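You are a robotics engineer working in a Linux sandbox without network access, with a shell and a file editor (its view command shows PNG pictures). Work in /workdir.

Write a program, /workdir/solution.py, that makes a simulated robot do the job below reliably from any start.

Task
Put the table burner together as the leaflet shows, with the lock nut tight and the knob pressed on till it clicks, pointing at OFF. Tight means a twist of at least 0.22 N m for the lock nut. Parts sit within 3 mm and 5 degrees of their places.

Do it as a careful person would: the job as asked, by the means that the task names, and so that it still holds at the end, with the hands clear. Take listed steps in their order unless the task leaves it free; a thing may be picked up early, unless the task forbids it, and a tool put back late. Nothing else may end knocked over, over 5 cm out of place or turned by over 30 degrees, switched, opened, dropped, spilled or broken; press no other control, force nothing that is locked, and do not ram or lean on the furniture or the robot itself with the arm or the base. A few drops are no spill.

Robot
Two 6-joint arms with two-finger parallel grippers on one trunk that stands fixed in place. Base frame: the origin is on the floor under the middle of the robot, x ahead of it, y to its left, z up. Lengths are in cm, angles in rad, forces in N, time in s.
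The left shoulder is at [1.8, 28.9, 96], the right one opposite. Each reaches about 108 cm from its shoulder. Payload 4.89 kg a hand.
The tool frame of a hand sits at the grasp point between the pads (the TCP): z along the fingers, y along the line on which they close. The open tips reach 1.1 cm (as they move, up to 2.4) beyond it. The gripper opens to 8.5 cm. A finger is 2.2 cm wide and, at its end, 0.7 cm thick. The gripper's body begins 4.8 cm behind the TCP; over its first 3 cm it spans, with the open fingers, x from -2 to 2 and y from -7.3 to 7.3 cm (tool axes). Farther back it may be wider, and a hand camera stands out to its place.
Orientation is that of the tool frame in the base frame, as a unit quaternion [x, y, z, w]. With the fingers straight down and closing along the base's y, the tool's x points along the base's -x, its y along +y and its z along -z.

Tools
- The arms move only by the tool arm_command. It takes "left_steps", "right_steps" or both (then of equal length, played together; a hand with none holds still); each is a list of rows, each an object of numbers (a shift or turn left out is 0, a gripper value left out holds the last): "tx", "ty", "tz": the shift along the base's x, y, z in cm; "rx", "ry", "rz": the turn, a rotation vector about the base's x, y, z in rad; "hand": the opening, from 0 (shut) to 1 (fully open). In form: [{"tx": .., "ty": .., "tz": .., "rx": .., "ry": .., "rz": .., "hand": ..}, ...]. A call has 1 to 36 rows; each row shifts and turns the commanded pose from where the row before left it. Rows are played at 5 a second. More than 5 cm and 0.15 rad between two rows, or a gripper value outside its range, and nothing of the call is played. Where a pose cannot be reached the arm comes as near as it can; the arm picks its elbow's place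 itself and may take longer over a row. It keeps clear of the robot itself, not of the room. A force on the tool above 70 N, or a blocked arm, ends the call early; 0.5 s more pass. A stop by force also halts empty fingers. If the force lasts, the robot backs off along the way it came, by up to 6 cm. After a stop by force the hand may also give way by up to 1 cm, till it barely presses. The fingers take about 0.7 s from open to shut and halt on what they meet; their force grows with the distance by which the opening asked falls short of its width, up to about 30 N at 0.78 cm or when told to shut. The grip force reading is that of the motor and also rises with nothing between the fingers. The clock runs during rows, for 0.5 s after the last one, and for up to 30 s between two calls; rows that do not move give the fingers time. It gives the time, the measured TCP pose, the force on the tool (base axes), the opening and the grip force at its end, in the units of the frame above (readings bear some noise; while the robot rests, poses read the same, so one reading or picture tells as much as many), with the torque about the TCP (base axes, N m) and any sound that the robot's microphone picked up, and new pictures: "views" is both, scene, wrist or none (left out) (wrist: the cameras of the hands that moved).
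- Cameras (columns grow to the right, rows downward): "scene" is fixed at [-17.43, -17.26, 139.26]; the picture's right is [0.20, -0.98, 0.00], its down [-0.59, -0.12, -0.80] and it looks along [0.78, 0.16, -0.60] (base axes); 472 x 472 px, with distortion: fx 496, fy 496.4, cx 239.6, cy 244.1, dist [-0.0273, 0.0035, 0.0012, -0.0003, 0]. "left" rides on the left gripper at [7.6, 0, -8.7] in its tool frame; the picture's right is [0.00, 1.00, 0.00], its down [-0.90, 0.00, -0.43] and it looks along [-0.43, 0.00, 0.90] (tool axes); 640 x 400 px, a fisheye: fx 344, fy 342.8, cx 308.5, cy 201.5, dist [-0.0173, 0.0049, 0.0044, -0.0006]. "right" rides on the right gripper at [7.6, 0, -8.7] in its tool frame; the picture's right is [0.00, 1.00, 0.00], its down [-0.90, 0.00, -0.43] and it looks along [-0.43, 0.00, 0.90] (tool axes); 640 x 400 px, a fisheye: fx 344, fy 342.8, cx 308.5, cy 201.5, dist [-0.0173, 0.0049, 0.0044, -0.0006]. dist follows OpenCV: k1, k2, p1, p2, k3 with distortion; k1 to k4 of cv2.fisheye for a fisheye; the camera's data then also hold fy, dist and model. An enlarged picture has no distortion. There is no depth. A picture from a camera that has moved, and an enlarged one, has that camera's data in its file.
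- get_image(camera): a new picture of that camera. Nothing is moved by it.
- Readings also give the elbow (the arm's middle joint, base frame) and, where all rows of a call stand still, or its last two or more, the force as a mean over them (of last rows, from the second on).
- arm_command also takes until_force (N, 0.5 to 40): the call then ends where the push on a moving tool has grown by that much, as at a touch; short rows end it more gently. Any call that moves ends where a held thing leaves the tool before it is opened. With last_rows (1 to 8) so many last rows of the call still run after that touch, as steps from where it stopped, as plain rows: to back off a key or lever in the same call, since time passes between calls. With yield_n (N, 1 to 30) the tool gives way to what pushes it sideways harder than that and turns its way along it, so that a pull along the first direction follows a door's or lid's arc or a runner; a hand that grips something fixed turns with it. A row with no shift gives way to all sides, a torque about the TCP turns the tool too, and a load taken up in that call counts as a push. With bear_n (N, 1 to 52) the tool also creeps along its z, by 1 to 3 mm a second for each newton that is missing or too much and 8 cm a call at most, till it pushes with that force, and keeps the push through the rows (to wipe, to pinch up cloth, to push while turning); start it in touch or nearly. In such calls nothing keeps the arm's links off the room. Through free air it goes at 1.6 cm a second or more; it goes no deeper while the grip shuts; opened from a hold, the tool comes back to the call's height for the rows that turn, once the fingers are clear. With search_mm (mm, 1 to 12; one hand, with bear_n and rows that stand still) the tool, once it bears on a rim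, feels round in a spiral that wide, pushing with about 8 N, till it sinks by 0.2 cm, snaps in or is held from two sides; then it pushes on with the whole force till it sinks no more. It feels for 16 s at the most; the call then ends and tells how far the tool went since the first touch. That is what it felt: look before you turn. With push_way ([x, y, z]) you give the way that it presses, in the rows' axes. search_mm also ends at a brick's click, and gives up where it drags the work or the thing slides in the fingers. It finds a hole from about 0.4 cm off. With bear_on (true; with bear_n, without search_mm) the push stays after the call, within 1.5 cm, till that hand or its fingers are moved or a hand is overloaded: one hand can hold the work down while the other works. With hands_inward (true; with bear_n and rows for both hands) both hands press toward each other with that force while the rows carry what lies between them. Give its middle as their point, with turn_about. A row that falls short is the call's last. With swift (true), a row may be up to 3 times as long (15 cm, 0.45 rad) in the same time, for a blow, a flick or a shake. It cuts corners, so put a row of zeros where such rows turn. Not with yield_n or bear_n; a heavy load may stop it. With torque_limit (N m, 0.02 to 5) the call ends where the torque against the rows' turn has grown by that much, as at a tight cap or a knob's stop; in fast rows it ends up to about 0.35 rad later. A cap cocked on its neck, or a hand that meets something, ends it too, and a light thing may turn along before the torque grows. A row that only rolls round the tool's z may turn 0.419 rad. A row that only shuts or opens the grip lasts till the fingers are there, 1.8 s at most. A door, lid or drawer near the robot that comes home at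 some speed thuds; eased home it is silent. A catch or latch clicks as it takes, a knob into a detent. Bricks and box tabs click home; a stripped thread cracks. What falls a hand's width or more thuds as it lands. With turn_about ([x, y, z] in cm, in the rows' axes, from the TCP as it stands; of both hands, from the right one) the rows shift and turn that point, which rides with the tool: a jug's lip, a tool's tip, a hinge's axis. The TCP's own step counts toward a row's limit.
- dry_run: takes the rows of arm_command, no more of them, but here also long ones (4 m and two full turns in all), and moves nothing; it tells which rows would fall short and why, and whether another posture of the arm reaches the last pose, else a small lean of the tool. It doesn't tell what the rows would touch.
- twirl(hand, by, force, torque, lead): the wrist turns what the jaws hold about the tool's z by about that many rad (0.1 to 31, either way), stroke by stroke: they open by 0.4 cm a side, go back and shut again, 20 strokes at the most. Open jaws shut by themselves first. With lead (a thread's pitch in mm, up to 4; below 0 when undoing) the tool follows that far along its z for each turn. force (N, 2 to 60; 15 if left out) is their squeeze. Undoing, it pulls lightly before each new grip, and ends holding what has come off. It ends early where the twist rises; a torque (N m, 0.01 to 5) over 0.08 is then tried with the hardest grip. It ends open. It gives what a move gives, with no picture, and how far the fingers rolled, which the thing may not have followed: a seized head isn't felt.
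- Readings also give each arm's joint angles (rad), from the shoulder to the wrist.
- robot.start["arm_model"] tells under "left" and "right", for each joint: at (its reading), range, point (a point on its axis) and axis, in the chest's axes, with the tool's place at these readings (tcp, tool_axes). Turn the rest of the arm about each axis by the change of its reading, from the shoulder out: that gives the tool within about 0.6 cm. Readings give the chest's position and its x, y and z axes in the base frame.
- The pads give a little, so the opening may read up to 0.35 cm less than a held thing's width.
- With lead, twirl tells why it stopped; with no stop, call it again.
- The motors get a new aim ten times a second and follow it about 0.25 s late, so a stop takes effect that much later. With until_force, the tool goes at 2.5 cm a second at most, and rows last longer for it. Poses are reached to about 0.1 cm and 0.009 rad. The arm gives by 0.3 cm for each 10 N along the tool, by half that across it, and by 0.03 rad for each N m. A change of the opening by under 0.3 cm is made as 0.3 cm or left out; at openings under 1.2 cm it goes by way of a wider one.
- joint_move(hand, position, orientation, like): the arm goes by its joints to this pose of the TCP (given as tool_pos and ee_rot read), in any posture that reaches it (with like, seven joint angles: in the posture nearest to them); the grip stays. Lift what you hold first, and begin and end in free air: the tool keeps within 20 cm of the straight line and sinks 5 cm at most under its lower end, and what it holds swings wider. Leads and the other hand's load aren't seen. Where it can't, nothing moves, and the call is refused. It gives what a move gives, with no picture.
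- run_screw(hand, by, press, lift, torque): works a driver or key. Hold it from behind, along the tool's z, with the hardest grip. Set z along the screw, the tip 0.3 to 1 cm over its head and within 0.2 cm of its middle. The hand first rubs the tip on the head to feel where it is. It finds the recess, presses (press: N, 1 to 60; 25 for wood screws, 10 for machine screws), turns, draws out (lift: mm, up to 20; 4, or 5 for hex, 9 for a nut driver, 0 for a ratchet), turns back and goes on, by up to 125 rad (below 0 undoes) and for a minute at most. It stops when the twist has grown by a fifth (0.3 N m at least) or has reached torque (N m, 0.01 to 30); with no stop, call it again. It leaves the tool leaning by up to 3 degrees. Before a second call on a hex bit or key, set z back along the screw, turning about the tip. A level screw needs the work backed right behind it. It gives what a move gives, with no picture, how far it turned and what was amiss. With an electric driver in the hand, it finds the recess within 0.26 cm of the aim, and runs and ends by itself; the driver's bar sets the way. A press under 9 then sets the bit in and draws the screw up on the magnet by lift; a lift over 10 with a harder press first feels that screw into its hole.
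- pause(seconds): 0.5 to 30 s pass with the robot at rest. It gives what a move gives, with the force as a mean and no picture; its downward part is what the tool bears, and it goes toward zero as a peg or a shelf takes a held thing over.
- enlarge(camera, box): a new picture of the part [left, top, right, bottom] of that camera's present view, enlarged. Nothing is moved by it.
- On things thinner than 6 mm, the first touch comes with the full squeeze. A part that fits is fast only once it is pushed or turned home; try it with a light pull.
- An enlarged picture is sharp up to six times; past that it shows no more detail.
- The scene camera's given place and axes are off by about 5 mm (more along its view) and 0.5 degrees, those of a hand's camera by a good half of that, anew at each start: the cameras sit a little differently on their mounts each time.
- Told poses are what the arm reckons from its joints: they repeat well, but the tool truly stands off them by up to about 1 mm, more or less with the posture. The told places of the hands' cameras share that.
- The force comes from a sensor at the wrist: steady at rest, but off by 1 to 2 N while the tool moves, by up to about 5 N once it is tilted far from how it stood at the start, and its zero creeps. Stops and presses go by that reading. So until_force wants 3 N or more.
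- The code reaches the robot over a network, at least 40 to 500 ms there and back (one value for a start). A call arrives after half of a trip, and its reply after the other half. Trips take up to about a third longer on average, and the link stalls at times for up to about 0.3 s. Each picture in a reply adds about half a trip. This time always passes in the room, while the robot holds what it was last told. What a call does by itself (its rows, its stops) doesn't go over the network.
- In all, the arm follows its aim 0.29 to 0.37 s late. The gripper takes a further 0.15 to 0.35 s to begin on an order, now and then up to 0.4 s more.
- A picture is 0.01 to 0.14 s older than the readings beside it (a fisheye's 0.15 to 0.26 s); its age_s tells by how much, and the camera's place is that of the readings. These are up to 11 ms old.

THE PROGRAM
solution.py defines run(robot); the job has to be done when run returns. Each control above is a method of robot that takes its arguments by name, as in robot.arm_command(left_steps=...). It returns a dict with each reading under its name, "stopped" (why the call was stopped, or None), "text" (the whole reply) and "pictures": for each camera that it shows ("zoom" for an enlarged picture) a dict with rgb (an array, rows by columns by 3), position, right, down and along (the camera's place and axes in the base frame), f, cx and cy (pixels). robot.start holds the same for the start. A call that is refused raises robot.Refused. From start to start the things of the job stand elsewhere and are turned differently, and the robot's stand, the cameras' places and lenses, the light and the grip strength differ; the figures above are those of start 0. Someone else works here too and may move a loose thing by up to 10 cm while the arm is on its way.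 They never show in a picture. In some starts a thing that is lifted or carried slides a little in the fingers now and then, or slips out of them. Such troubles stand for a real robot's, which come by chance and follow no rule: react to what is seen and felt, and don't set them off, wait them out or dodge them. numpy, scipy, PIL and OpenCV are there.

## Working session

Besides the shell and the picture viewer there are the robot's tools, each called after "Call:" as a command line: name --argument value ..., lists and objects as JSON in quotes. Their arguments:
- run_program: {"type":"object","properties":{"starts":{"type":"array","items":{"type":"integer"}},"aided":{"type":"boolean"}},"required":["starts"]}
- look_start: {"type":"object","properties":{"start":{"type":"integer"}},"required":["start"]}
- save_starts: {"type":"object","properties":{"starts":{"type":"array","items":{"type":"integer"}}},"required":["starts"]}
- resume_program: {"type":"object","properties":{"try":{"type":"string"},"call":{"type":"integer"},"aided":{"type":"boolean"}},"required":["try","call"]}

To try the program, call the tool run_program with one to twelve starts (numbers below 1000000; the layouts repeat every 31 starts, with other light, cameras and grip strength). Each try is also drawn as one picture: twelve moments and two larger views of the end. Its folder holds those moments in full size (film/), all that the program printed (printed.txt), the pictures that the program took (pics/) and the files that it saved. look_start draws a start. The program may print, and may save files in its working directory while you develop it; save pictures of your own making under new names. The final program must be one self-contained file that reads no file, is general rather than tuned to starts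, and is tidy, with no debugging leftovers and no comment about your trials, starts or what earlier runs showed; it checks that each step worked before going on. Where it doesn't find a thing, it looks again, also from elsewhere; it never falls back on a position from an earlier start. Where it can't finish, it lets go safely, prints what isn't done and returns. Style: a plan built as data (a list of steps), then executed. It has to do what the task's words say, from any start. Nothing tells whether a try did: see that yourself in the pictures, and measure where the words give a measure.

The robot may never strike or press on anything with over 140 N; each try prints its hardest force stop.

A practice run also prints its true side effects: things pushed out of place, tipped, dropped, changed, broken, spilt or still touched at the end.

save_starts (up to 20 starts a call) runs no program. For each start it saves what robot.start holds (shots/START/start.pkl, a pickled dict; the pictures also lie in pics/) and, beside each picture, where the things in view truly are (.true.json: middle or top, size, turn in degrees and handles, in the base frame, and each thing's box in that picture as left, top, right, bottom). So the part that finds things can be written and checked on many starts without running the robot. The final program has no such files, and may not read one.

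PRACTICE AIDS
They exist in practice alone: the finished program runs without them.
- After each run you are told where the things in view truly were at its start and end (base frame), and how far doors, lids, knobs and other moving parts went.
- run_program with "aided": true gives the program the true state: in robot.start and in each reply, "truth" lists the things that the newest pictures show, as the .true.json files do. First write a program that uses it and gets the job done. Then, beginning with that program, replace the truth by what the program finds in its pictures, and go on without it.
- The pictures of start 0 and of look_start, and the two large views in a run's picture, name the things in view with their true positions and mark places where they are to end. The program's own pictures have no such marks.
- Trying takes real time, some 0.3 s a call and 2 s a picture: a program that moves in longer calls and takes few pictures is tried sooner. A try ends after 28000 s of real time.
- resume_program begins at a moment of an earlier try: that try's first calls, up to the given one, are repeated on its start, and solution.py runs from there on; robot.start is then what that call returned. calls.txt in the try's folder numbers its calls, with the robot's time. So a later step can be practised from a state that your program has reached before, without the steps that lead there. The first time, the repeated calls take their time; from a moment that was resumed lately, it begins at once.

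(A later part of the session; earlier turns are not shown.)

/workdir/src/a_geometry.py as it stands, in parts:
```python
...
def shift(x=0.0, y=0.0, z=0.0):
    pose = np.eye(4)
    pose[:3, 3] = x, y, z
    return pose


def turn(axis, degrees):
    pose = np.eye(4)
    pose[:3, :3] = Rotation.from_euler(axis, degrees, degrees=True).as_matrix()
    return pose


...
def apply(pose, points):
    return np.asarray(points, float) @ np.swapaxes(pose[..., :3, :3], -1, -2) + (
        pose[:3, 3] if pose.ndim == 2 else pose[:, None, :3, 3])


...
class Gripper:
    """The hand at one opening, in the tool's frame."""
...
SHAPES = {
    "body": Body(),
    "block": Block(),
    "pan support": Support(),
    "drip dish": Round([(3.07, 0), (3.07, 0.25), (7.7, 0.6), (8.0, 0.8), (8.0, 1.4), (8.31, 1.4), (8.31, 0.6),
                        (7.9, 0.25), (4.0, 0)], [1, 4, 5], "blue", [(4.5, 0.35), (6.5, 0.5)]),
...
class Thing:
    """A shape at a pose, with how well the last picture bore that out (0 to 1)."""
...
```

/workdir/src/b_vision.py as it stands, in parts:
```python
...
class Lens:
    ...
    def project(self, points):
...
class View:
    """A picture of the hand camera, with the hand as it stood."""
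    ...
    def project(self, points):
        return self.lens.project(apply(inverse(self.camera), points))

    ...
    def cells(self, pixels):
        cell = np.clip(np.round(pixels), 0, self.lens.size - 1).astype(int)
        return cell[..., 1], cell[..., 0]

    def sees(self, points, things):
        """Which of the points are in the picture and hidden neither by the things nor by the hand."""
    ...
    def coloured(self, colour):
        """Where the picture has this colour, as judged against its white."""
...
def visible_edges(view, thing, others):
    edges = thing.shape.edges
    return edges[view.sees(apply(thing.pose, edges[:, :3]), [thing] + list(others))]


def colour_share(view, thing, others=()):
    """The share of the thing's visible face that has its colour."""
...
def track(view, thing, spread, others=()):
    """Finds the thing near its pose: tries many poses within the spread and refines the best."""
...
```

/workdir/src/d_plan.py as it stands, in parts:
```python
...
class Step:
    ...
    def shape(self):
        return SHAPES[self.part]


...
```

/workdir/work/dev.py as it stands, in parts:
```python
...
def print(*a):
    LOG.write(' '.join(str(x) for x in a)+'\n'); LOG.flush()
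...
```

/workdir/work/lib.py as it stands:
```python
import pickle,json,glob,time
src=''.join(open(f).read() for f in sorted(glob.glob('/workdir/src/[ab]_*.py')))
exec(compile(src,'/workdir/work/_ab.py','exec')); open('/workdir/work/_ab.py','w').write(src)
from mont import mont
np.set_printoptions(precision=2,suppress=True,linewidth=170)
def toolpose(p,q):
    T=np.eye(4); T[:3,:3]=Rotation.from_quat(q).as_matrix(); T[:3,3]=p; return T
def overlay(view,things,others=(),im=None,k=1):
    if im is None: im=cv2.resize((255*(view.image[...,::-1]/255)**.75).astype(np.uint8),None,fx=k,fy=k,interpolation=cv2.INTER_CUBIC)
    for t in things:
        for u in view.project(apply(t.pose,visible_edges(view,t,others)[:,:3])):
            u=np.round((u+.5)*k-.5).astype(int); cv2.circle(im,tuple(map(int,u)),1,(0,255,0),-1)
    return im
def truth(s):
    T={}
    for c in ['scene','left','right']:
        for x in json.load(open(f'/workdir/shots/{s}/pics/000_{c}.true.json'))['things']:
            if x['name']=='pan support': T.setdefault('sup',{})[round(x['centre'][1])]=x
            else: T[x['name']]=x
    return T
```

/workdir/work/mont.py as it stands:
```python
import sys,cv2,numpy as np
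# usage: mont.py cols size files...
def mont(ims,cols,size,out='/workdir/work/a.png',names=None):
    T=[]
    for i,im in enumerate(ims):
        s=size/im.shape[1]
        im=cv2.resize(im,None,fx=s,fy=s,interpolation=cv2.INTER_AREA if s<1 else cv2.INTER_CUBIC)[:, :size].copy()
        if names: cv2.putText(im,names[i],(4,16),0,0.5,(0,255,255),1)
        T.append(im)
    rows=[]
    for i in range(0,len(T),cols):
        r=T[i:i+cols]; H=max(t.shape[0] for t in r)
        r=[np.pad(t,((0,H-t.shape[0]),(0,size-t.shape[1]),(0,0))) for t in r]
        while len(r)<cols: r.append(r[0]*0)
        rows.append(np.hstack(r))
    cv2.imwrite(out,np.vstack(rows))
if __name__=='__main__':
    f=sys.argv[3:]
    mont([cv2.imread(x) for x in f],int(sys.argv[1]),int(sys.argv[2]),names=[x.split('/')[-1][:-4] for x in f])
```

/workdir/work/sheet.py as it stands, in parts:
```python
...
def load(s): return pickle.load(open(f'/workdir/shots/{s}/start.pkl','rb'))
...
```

```bash
cd /workdir; ls runs/009_start22/dbg | head -50; python3 work/mont.py 3 640 runs/009_start22/dbg/037_drip_dish.jpg runs/009_start22/dbg/039_drip_dish.jpg runs/009_start22/dbg/044_drip_dish.jpg runs/009_start0/dbg/071_lock_nut.jpg runs/009_start0/dbg/082_lock_nut.jpg runs/009_start0/dbg/098_lock_nut.jpg; sed -n '/^\[33 /,/^\[45 /p' runs/009_start22/log.txt | cut -c1-200
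```

```text
013_body.jpg
016_drip_dish.jpg
017_burner_base.jpg
018_lock_nut.jpg
019_gas_knob.jpg
022_small_flame_crown.jpg
023_small_enamel_disc.jpg
024_large_flame_crown.jpg
025_enamel_ring.jpg
026_block.jpg
028_drip_dish.jpg
037_drip_dish.jpg
039_drip_dish.jpg
044_drip_dish.jpg
048_drip_dish.jpg
050_burner_base.jpg
059_burner_base.jpg
061_burner_base.jpg
066_burner_base.jpg
070_burner_base.jpg
072_lock_nut.jpg
tracks.pkl
view003.pkl
view005.pkl
view007.pkl
view009.pkl
view011.pkl
view013.pkl
view015.pkl
view016.pkl
view017.pkl
view018.pkl
view019.pkl
view021.pkl
view022.pkl
view023.pkl
view024.pkl
view025.pkl
view026.pkl
view028.pkl
view037.pkl
view039.pkl
view044.pkl
view048.pkl
view050.pkl
view059.pkl
view061.pkl
view066.pkl
view070.pkl
view072.pkl
[33 59s]     arm_command 4 {'until_force': 5.0}  [32.33, -5.67, 77.2] F [-0.8, 0.0, 0.1] M [-0.01, -0.08, 0.01] w 1.72 0.10 
[34 61s]     arm_command 2  [0.0] [32.33, -5.68, 77.2] F [-0.6, 0.0, -0.1] M [-0.03, 0.07, 0.04] w 0.29 27.20 
[35 63s]     arm_command 7   [32.34, -5.63, 80.17] F [0.3, -0.1, -2.5] M [-0.14, 0.06, -0.02] w 0.35 27.00 
[36 67s]     arm_command 16   [56.97, -11.93, 90.78] F [-0.7, 0.0, -1.5] M [-0.14, -0.08, -0.01] w 0.40 28.20 
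[37 67s] track drip dish at [56.76 -3.87 87.4 ] lean 8.0 head 0.3 change [-0.17 -0.14 -0.25 -4.39 -6.71  0.  ] match 0.48 colour 0.46 0.6s ('TRUE', [57.0, -4.5, 85.4], [81.5, 89.4], 9.0, 20)
[38 70s]     arm_command 5   [57.47, -12.02, 86.88] F [-0.2, 0.3, -1.2] M [-0.14, -0.03, -0.01] w 0.40 27.70 
[39 70s] track drip dish at [57.21 -3.81 84.04] lean 3.4 head -0.5 change [ 0.22 -0.09 -0.14 -1.67 -2.69 -0.  ] match 0.42 colour 0.62 0.6s ('TRUE', [57.0, -4.1, 82.6], [79.1, 86.1], 9.0, 14)
[40 72s]     arm_command 3   [57.4, -12.03, 86.74] F [0.0, -0.5, -1.0] M [-0.06, -0.01, -0.02] w 0.40 27.40 
[41 74s]     arm_command 3   [57.37, -12.14, 86.69] F [-0.2, -0.1, -0.9] M [-0.07, -0.03, 0.0] w 0.40 27.30 
[42 75s]     arm_command 3   [57.31, -12.0, 86.76] F [-0.2, -0.1, -1.2] M [-0.11, -0.03, -0.01] w 0.40 27.50 
[43 78s]     arm_command 16 {'until_force': 5.0}  [57.36, -12.04, 83.82] F [-0.2, 0.3, -0.5] M [-0.11, -0.09, 0.0] w 0.33 26.30 stopped in row 12 (right hand): the force on the tool changed by as much
[43 78s] gap drip dish [-0.02  0.    1.16 -0.18 -0.06  0.96]
[44 78s] track drip dish at [56.96 -3.75 80.89] lean 5.5 head -0.5 change [-0.    0.02 -0.32  1.63  5.34 -0.  ] match 0.90 colour 1.00 0.6s ('TRUE', [57.0, -3.7, 81.5], [79.7, 83.3], 9.0, 6)
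[44 78s] gap seen [-0.02  0.02  0.84  1.41  5.3   0.96]
[45 81s]     arm_command 2  [1.3] [57.36, -12.04, 83.84] F [-0.5, 0.0, 0.3] M [-0.03, -0.04, -0.01] w 1.28 0.00 
```

View /workdir/work/a.png

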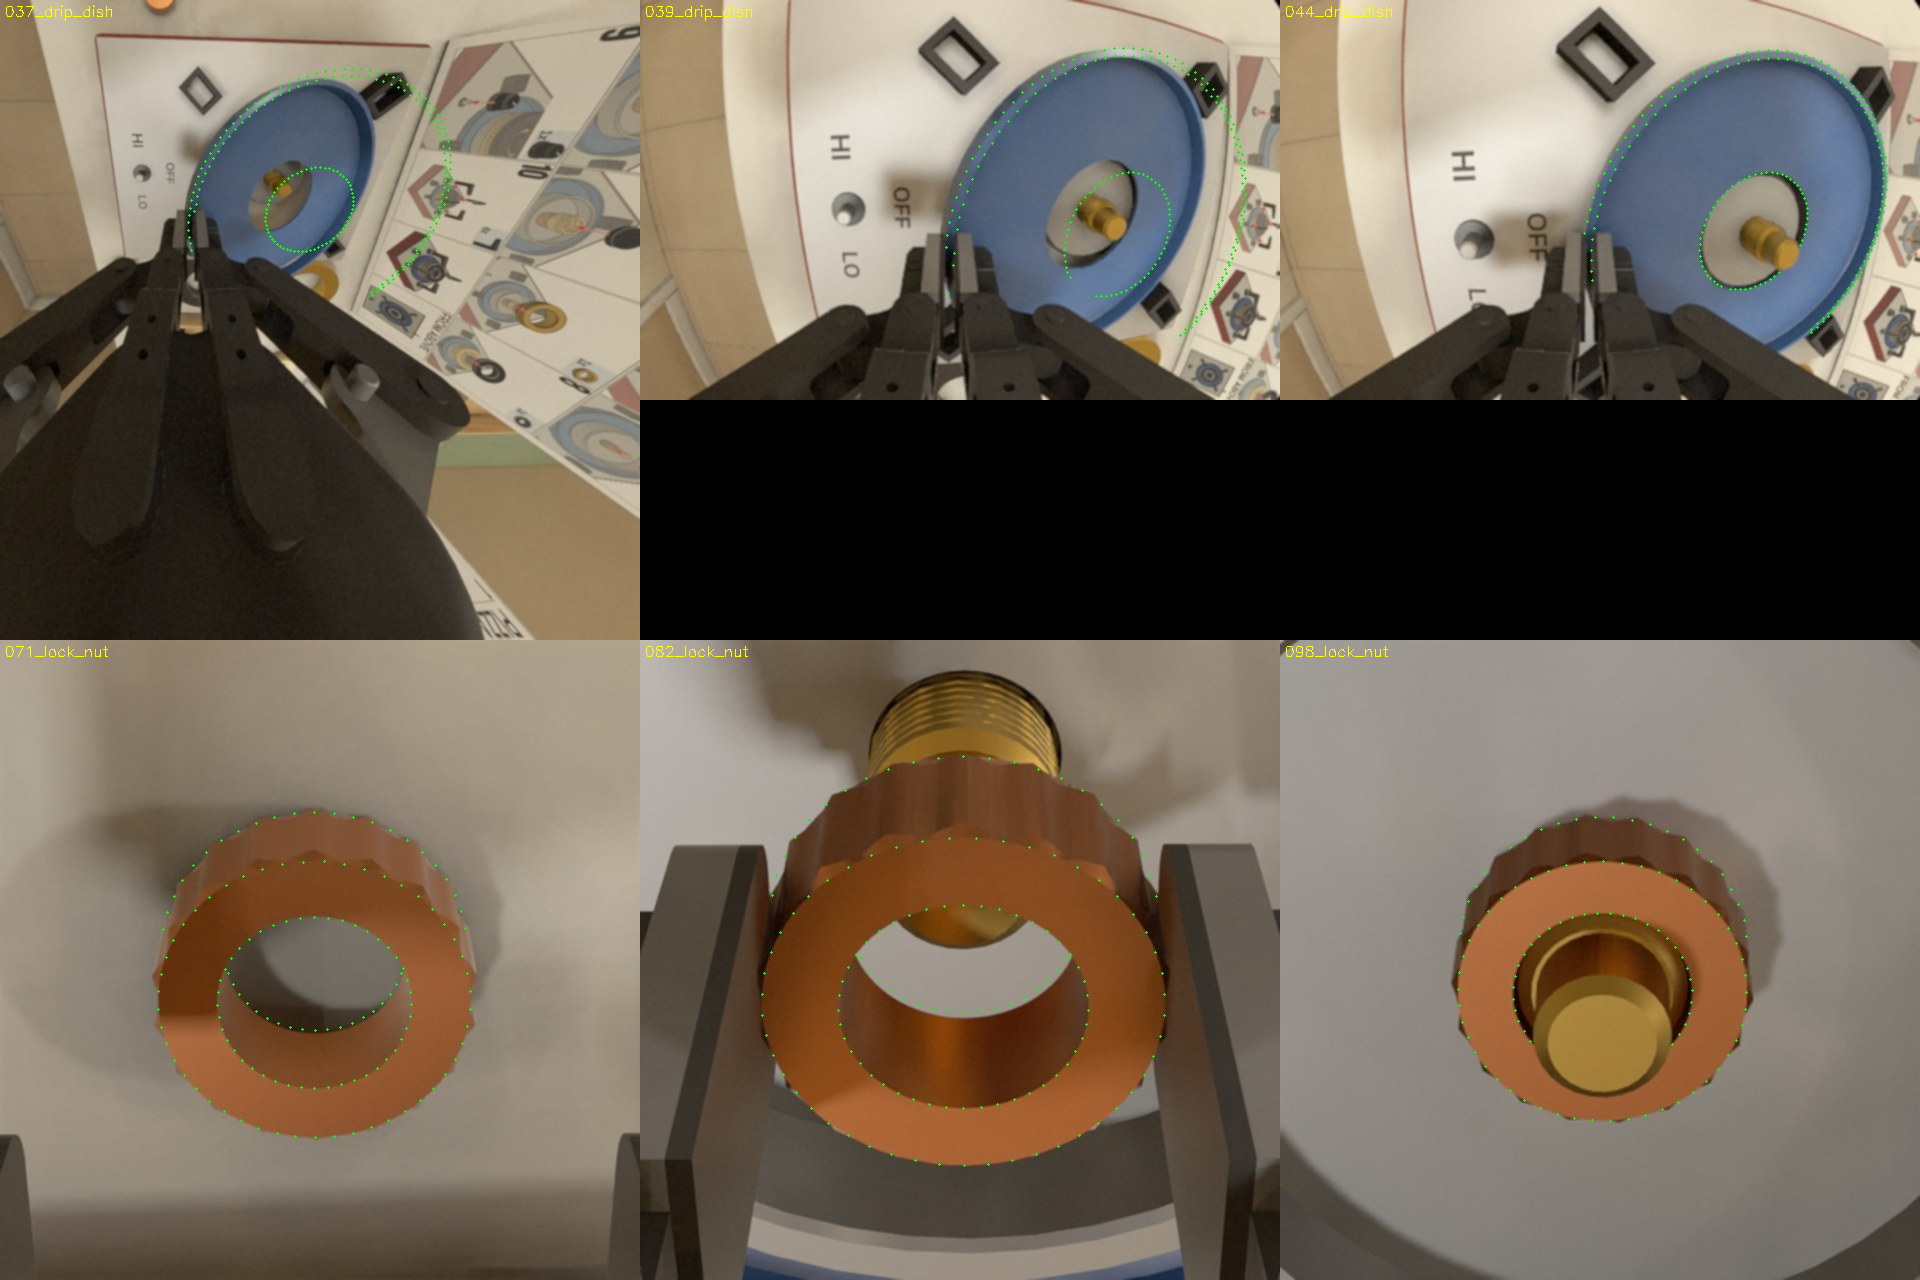

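View /workdir/runs/009_start3/film.png

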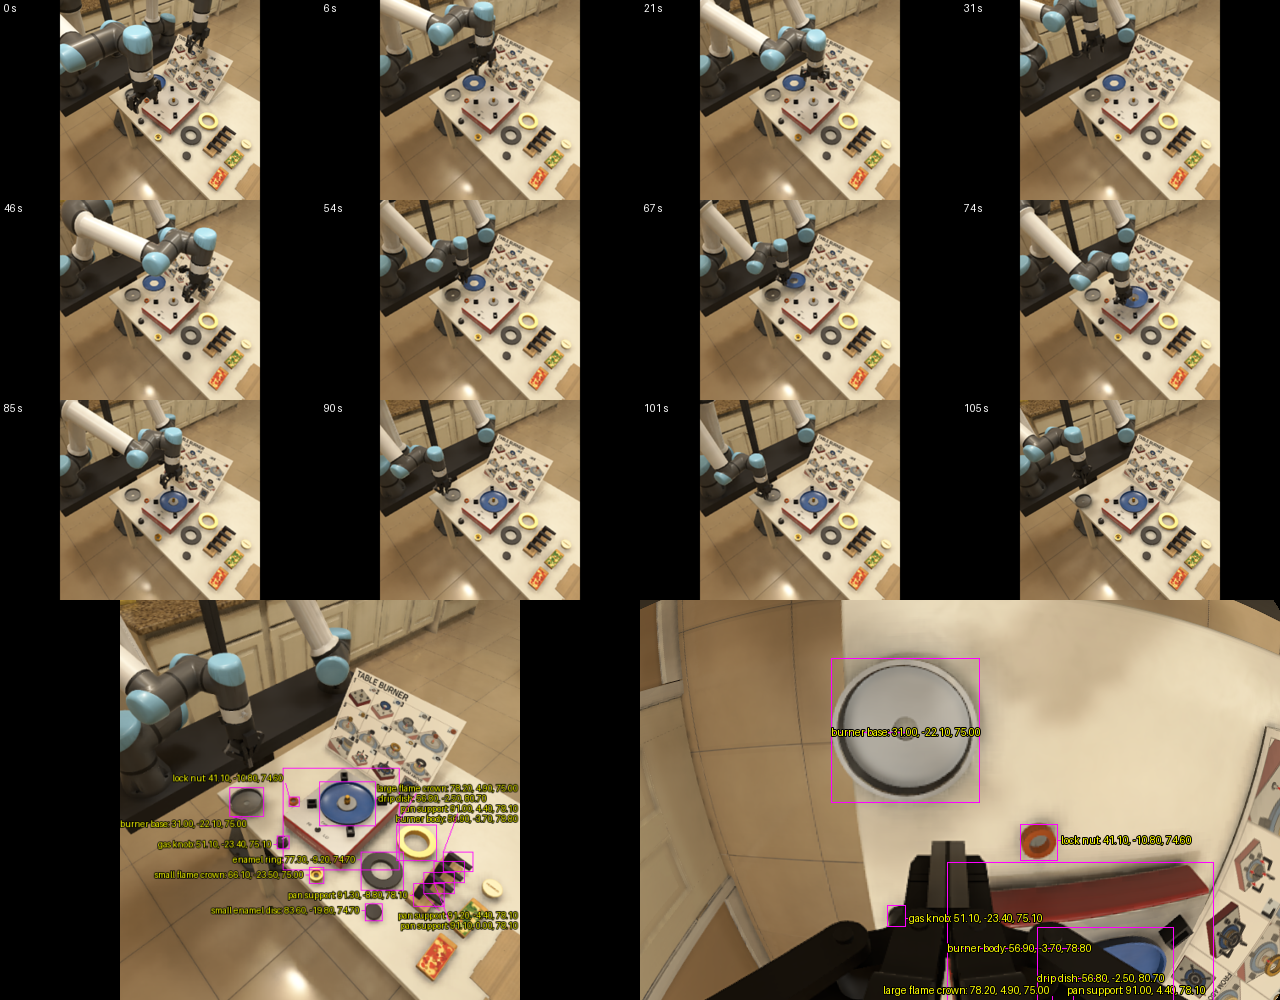

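```bash
cd /workdir/work && cat >> lib.py <<'E'
def loadview(run,n):
    d=pickle.load(open(f'/workdir/runs/{run}/dbg/view{n:03d}.pkl','rb')); p=dict(d['picture']); p['rgb']=cv2.imdecode(d['png'],1)
    v=View(p,d['mount'],Thing(Gripper(d['width']),d['tool'])); v.truth=d['truth']; v.rgb=p['rgb']; return v
E
cat > t4.py <<'E'
from lib import *
R={}; ims=[]
for s in range(30):
    st=pickle.load(open(f'/workdir/shots/{s}/start.pkl','rb')); T=truth(s)
    c=T['burner body']; P=shift(*c['centre'][:2],80)@turn('z',c['yaw'])@shift(0,1.25,0); B=[Thing(SHAPES['body'],P)]
    for side in ['left','right']:
      v=View(st['pictures'][side],np.eye(4),Thing(Gripper(8.5),toolpose(st[side+'_tool_pos'],st[side+'_ee_rot'])))
      for n in SHAPES:
        if n not in T or not SHAPES[n].symmetric: continue
        t=Thing(SHAPES[n],shift(*T[n]['centre'][:2],74))
        if len(visible_edges(v,t,B))/len(t.shape.edges)<.5: continue
        t=track(v,t,(.3,.3,.1,0,0,0),B)
        if t.match<.7: continue
        pts=apply(t.pose,t.shape.face); pts=pts[v.sees(pts,B)]
        px=v.image[v.cells(v.project(pts))]; tone=np.log(px/v.white+.05); m=np.median(tone,0)
        R.setdefault(n,[]).append((m[0]-m[2],m[0]-m[1],np.exp(m[1]),colour_share(v,t,B),s))
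for n,r in R.items():
    r=np.array(r); print(n,len(r),'warm',np.percentile(r[:,0],[0,10,50,90,100]),'red',np.percentile(r[:,1],[0,10,50,90,100]),'light',np.percentile(r[:,2],[0,10,50,90,100]),'share',np.percentile(r[:,3],[0,10,50]))
v=loadview('009_start0',21); w=loadview('009_start3',21)
mont([v.rgb[...,::-1],w.rgb[...,::-1]]+[(x.coloured('brass')[...,None]*np.uint8([0,255,255])+x.coloured('orange')[...,None]*np.uint8([0,0,255])+x.coloured('black')[...,None]*np.uint8([255,0,0])).astype(np.uint8) for x in (v,w)],2,900)
E
python3 t4.py
```

```text
lock nut 26 warm [0.83 0.86 0.95 1.07 1.14] red [0.41 0.44 0.5  0.56 0.59] light [0.37 0.38 0.48 0.68 0.73] share [1. 1. 1.]
small flame crown 56 warm [0.56 0.75 0.95 1.04 1.16] red [0.17 0.21 0.24 0.27 0.31] light [0.53 0.59 0.63 0.68 0.89] share [0.61 0.83 1.  ]
large flame crown 54 warm [0.91 1.05 1.17 1.25 1.33] red [0.18 0.26 0.29 0.32 0.4 ] light [0.52 0.55 0.59 0.66 0.94] share [0.89 1.   1.  ]
gas knob 25 warm [-0.05  0.03  0.15  0.23  0.28] red [-0.01  0.02  0.08  0.11  0.15] light [0.23 0.25 0.27 0.44 0.58] share [0.83 0.88 0.94]
small enamel disc 39 warm [0.05 0.06 0.12 0.19 0.29] red [0.04 0.05 0.07 0.12 0.2 ] light [0.24 0.25 0.26 0.28 0.29] share [0.83 0.99 1.  ]
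enamel ring 29 warm [-0.04  0.01  0.12  0.16  0.22] red [0.01 0.02 0.07 0.09 0.17] light [0.25 0.26 0.27 0.32 0.35] share [0.92 1.   1.  ]
drip dish 2 warm [-0.67 -0.66 -0.62 -0.57 -0.56] red [-0.26 -0.26 -0.23 -0.2  -0.2 ] light [0.54 0.55 0.59 0.62 0.63] share [0.83 0.85 0.92]
```

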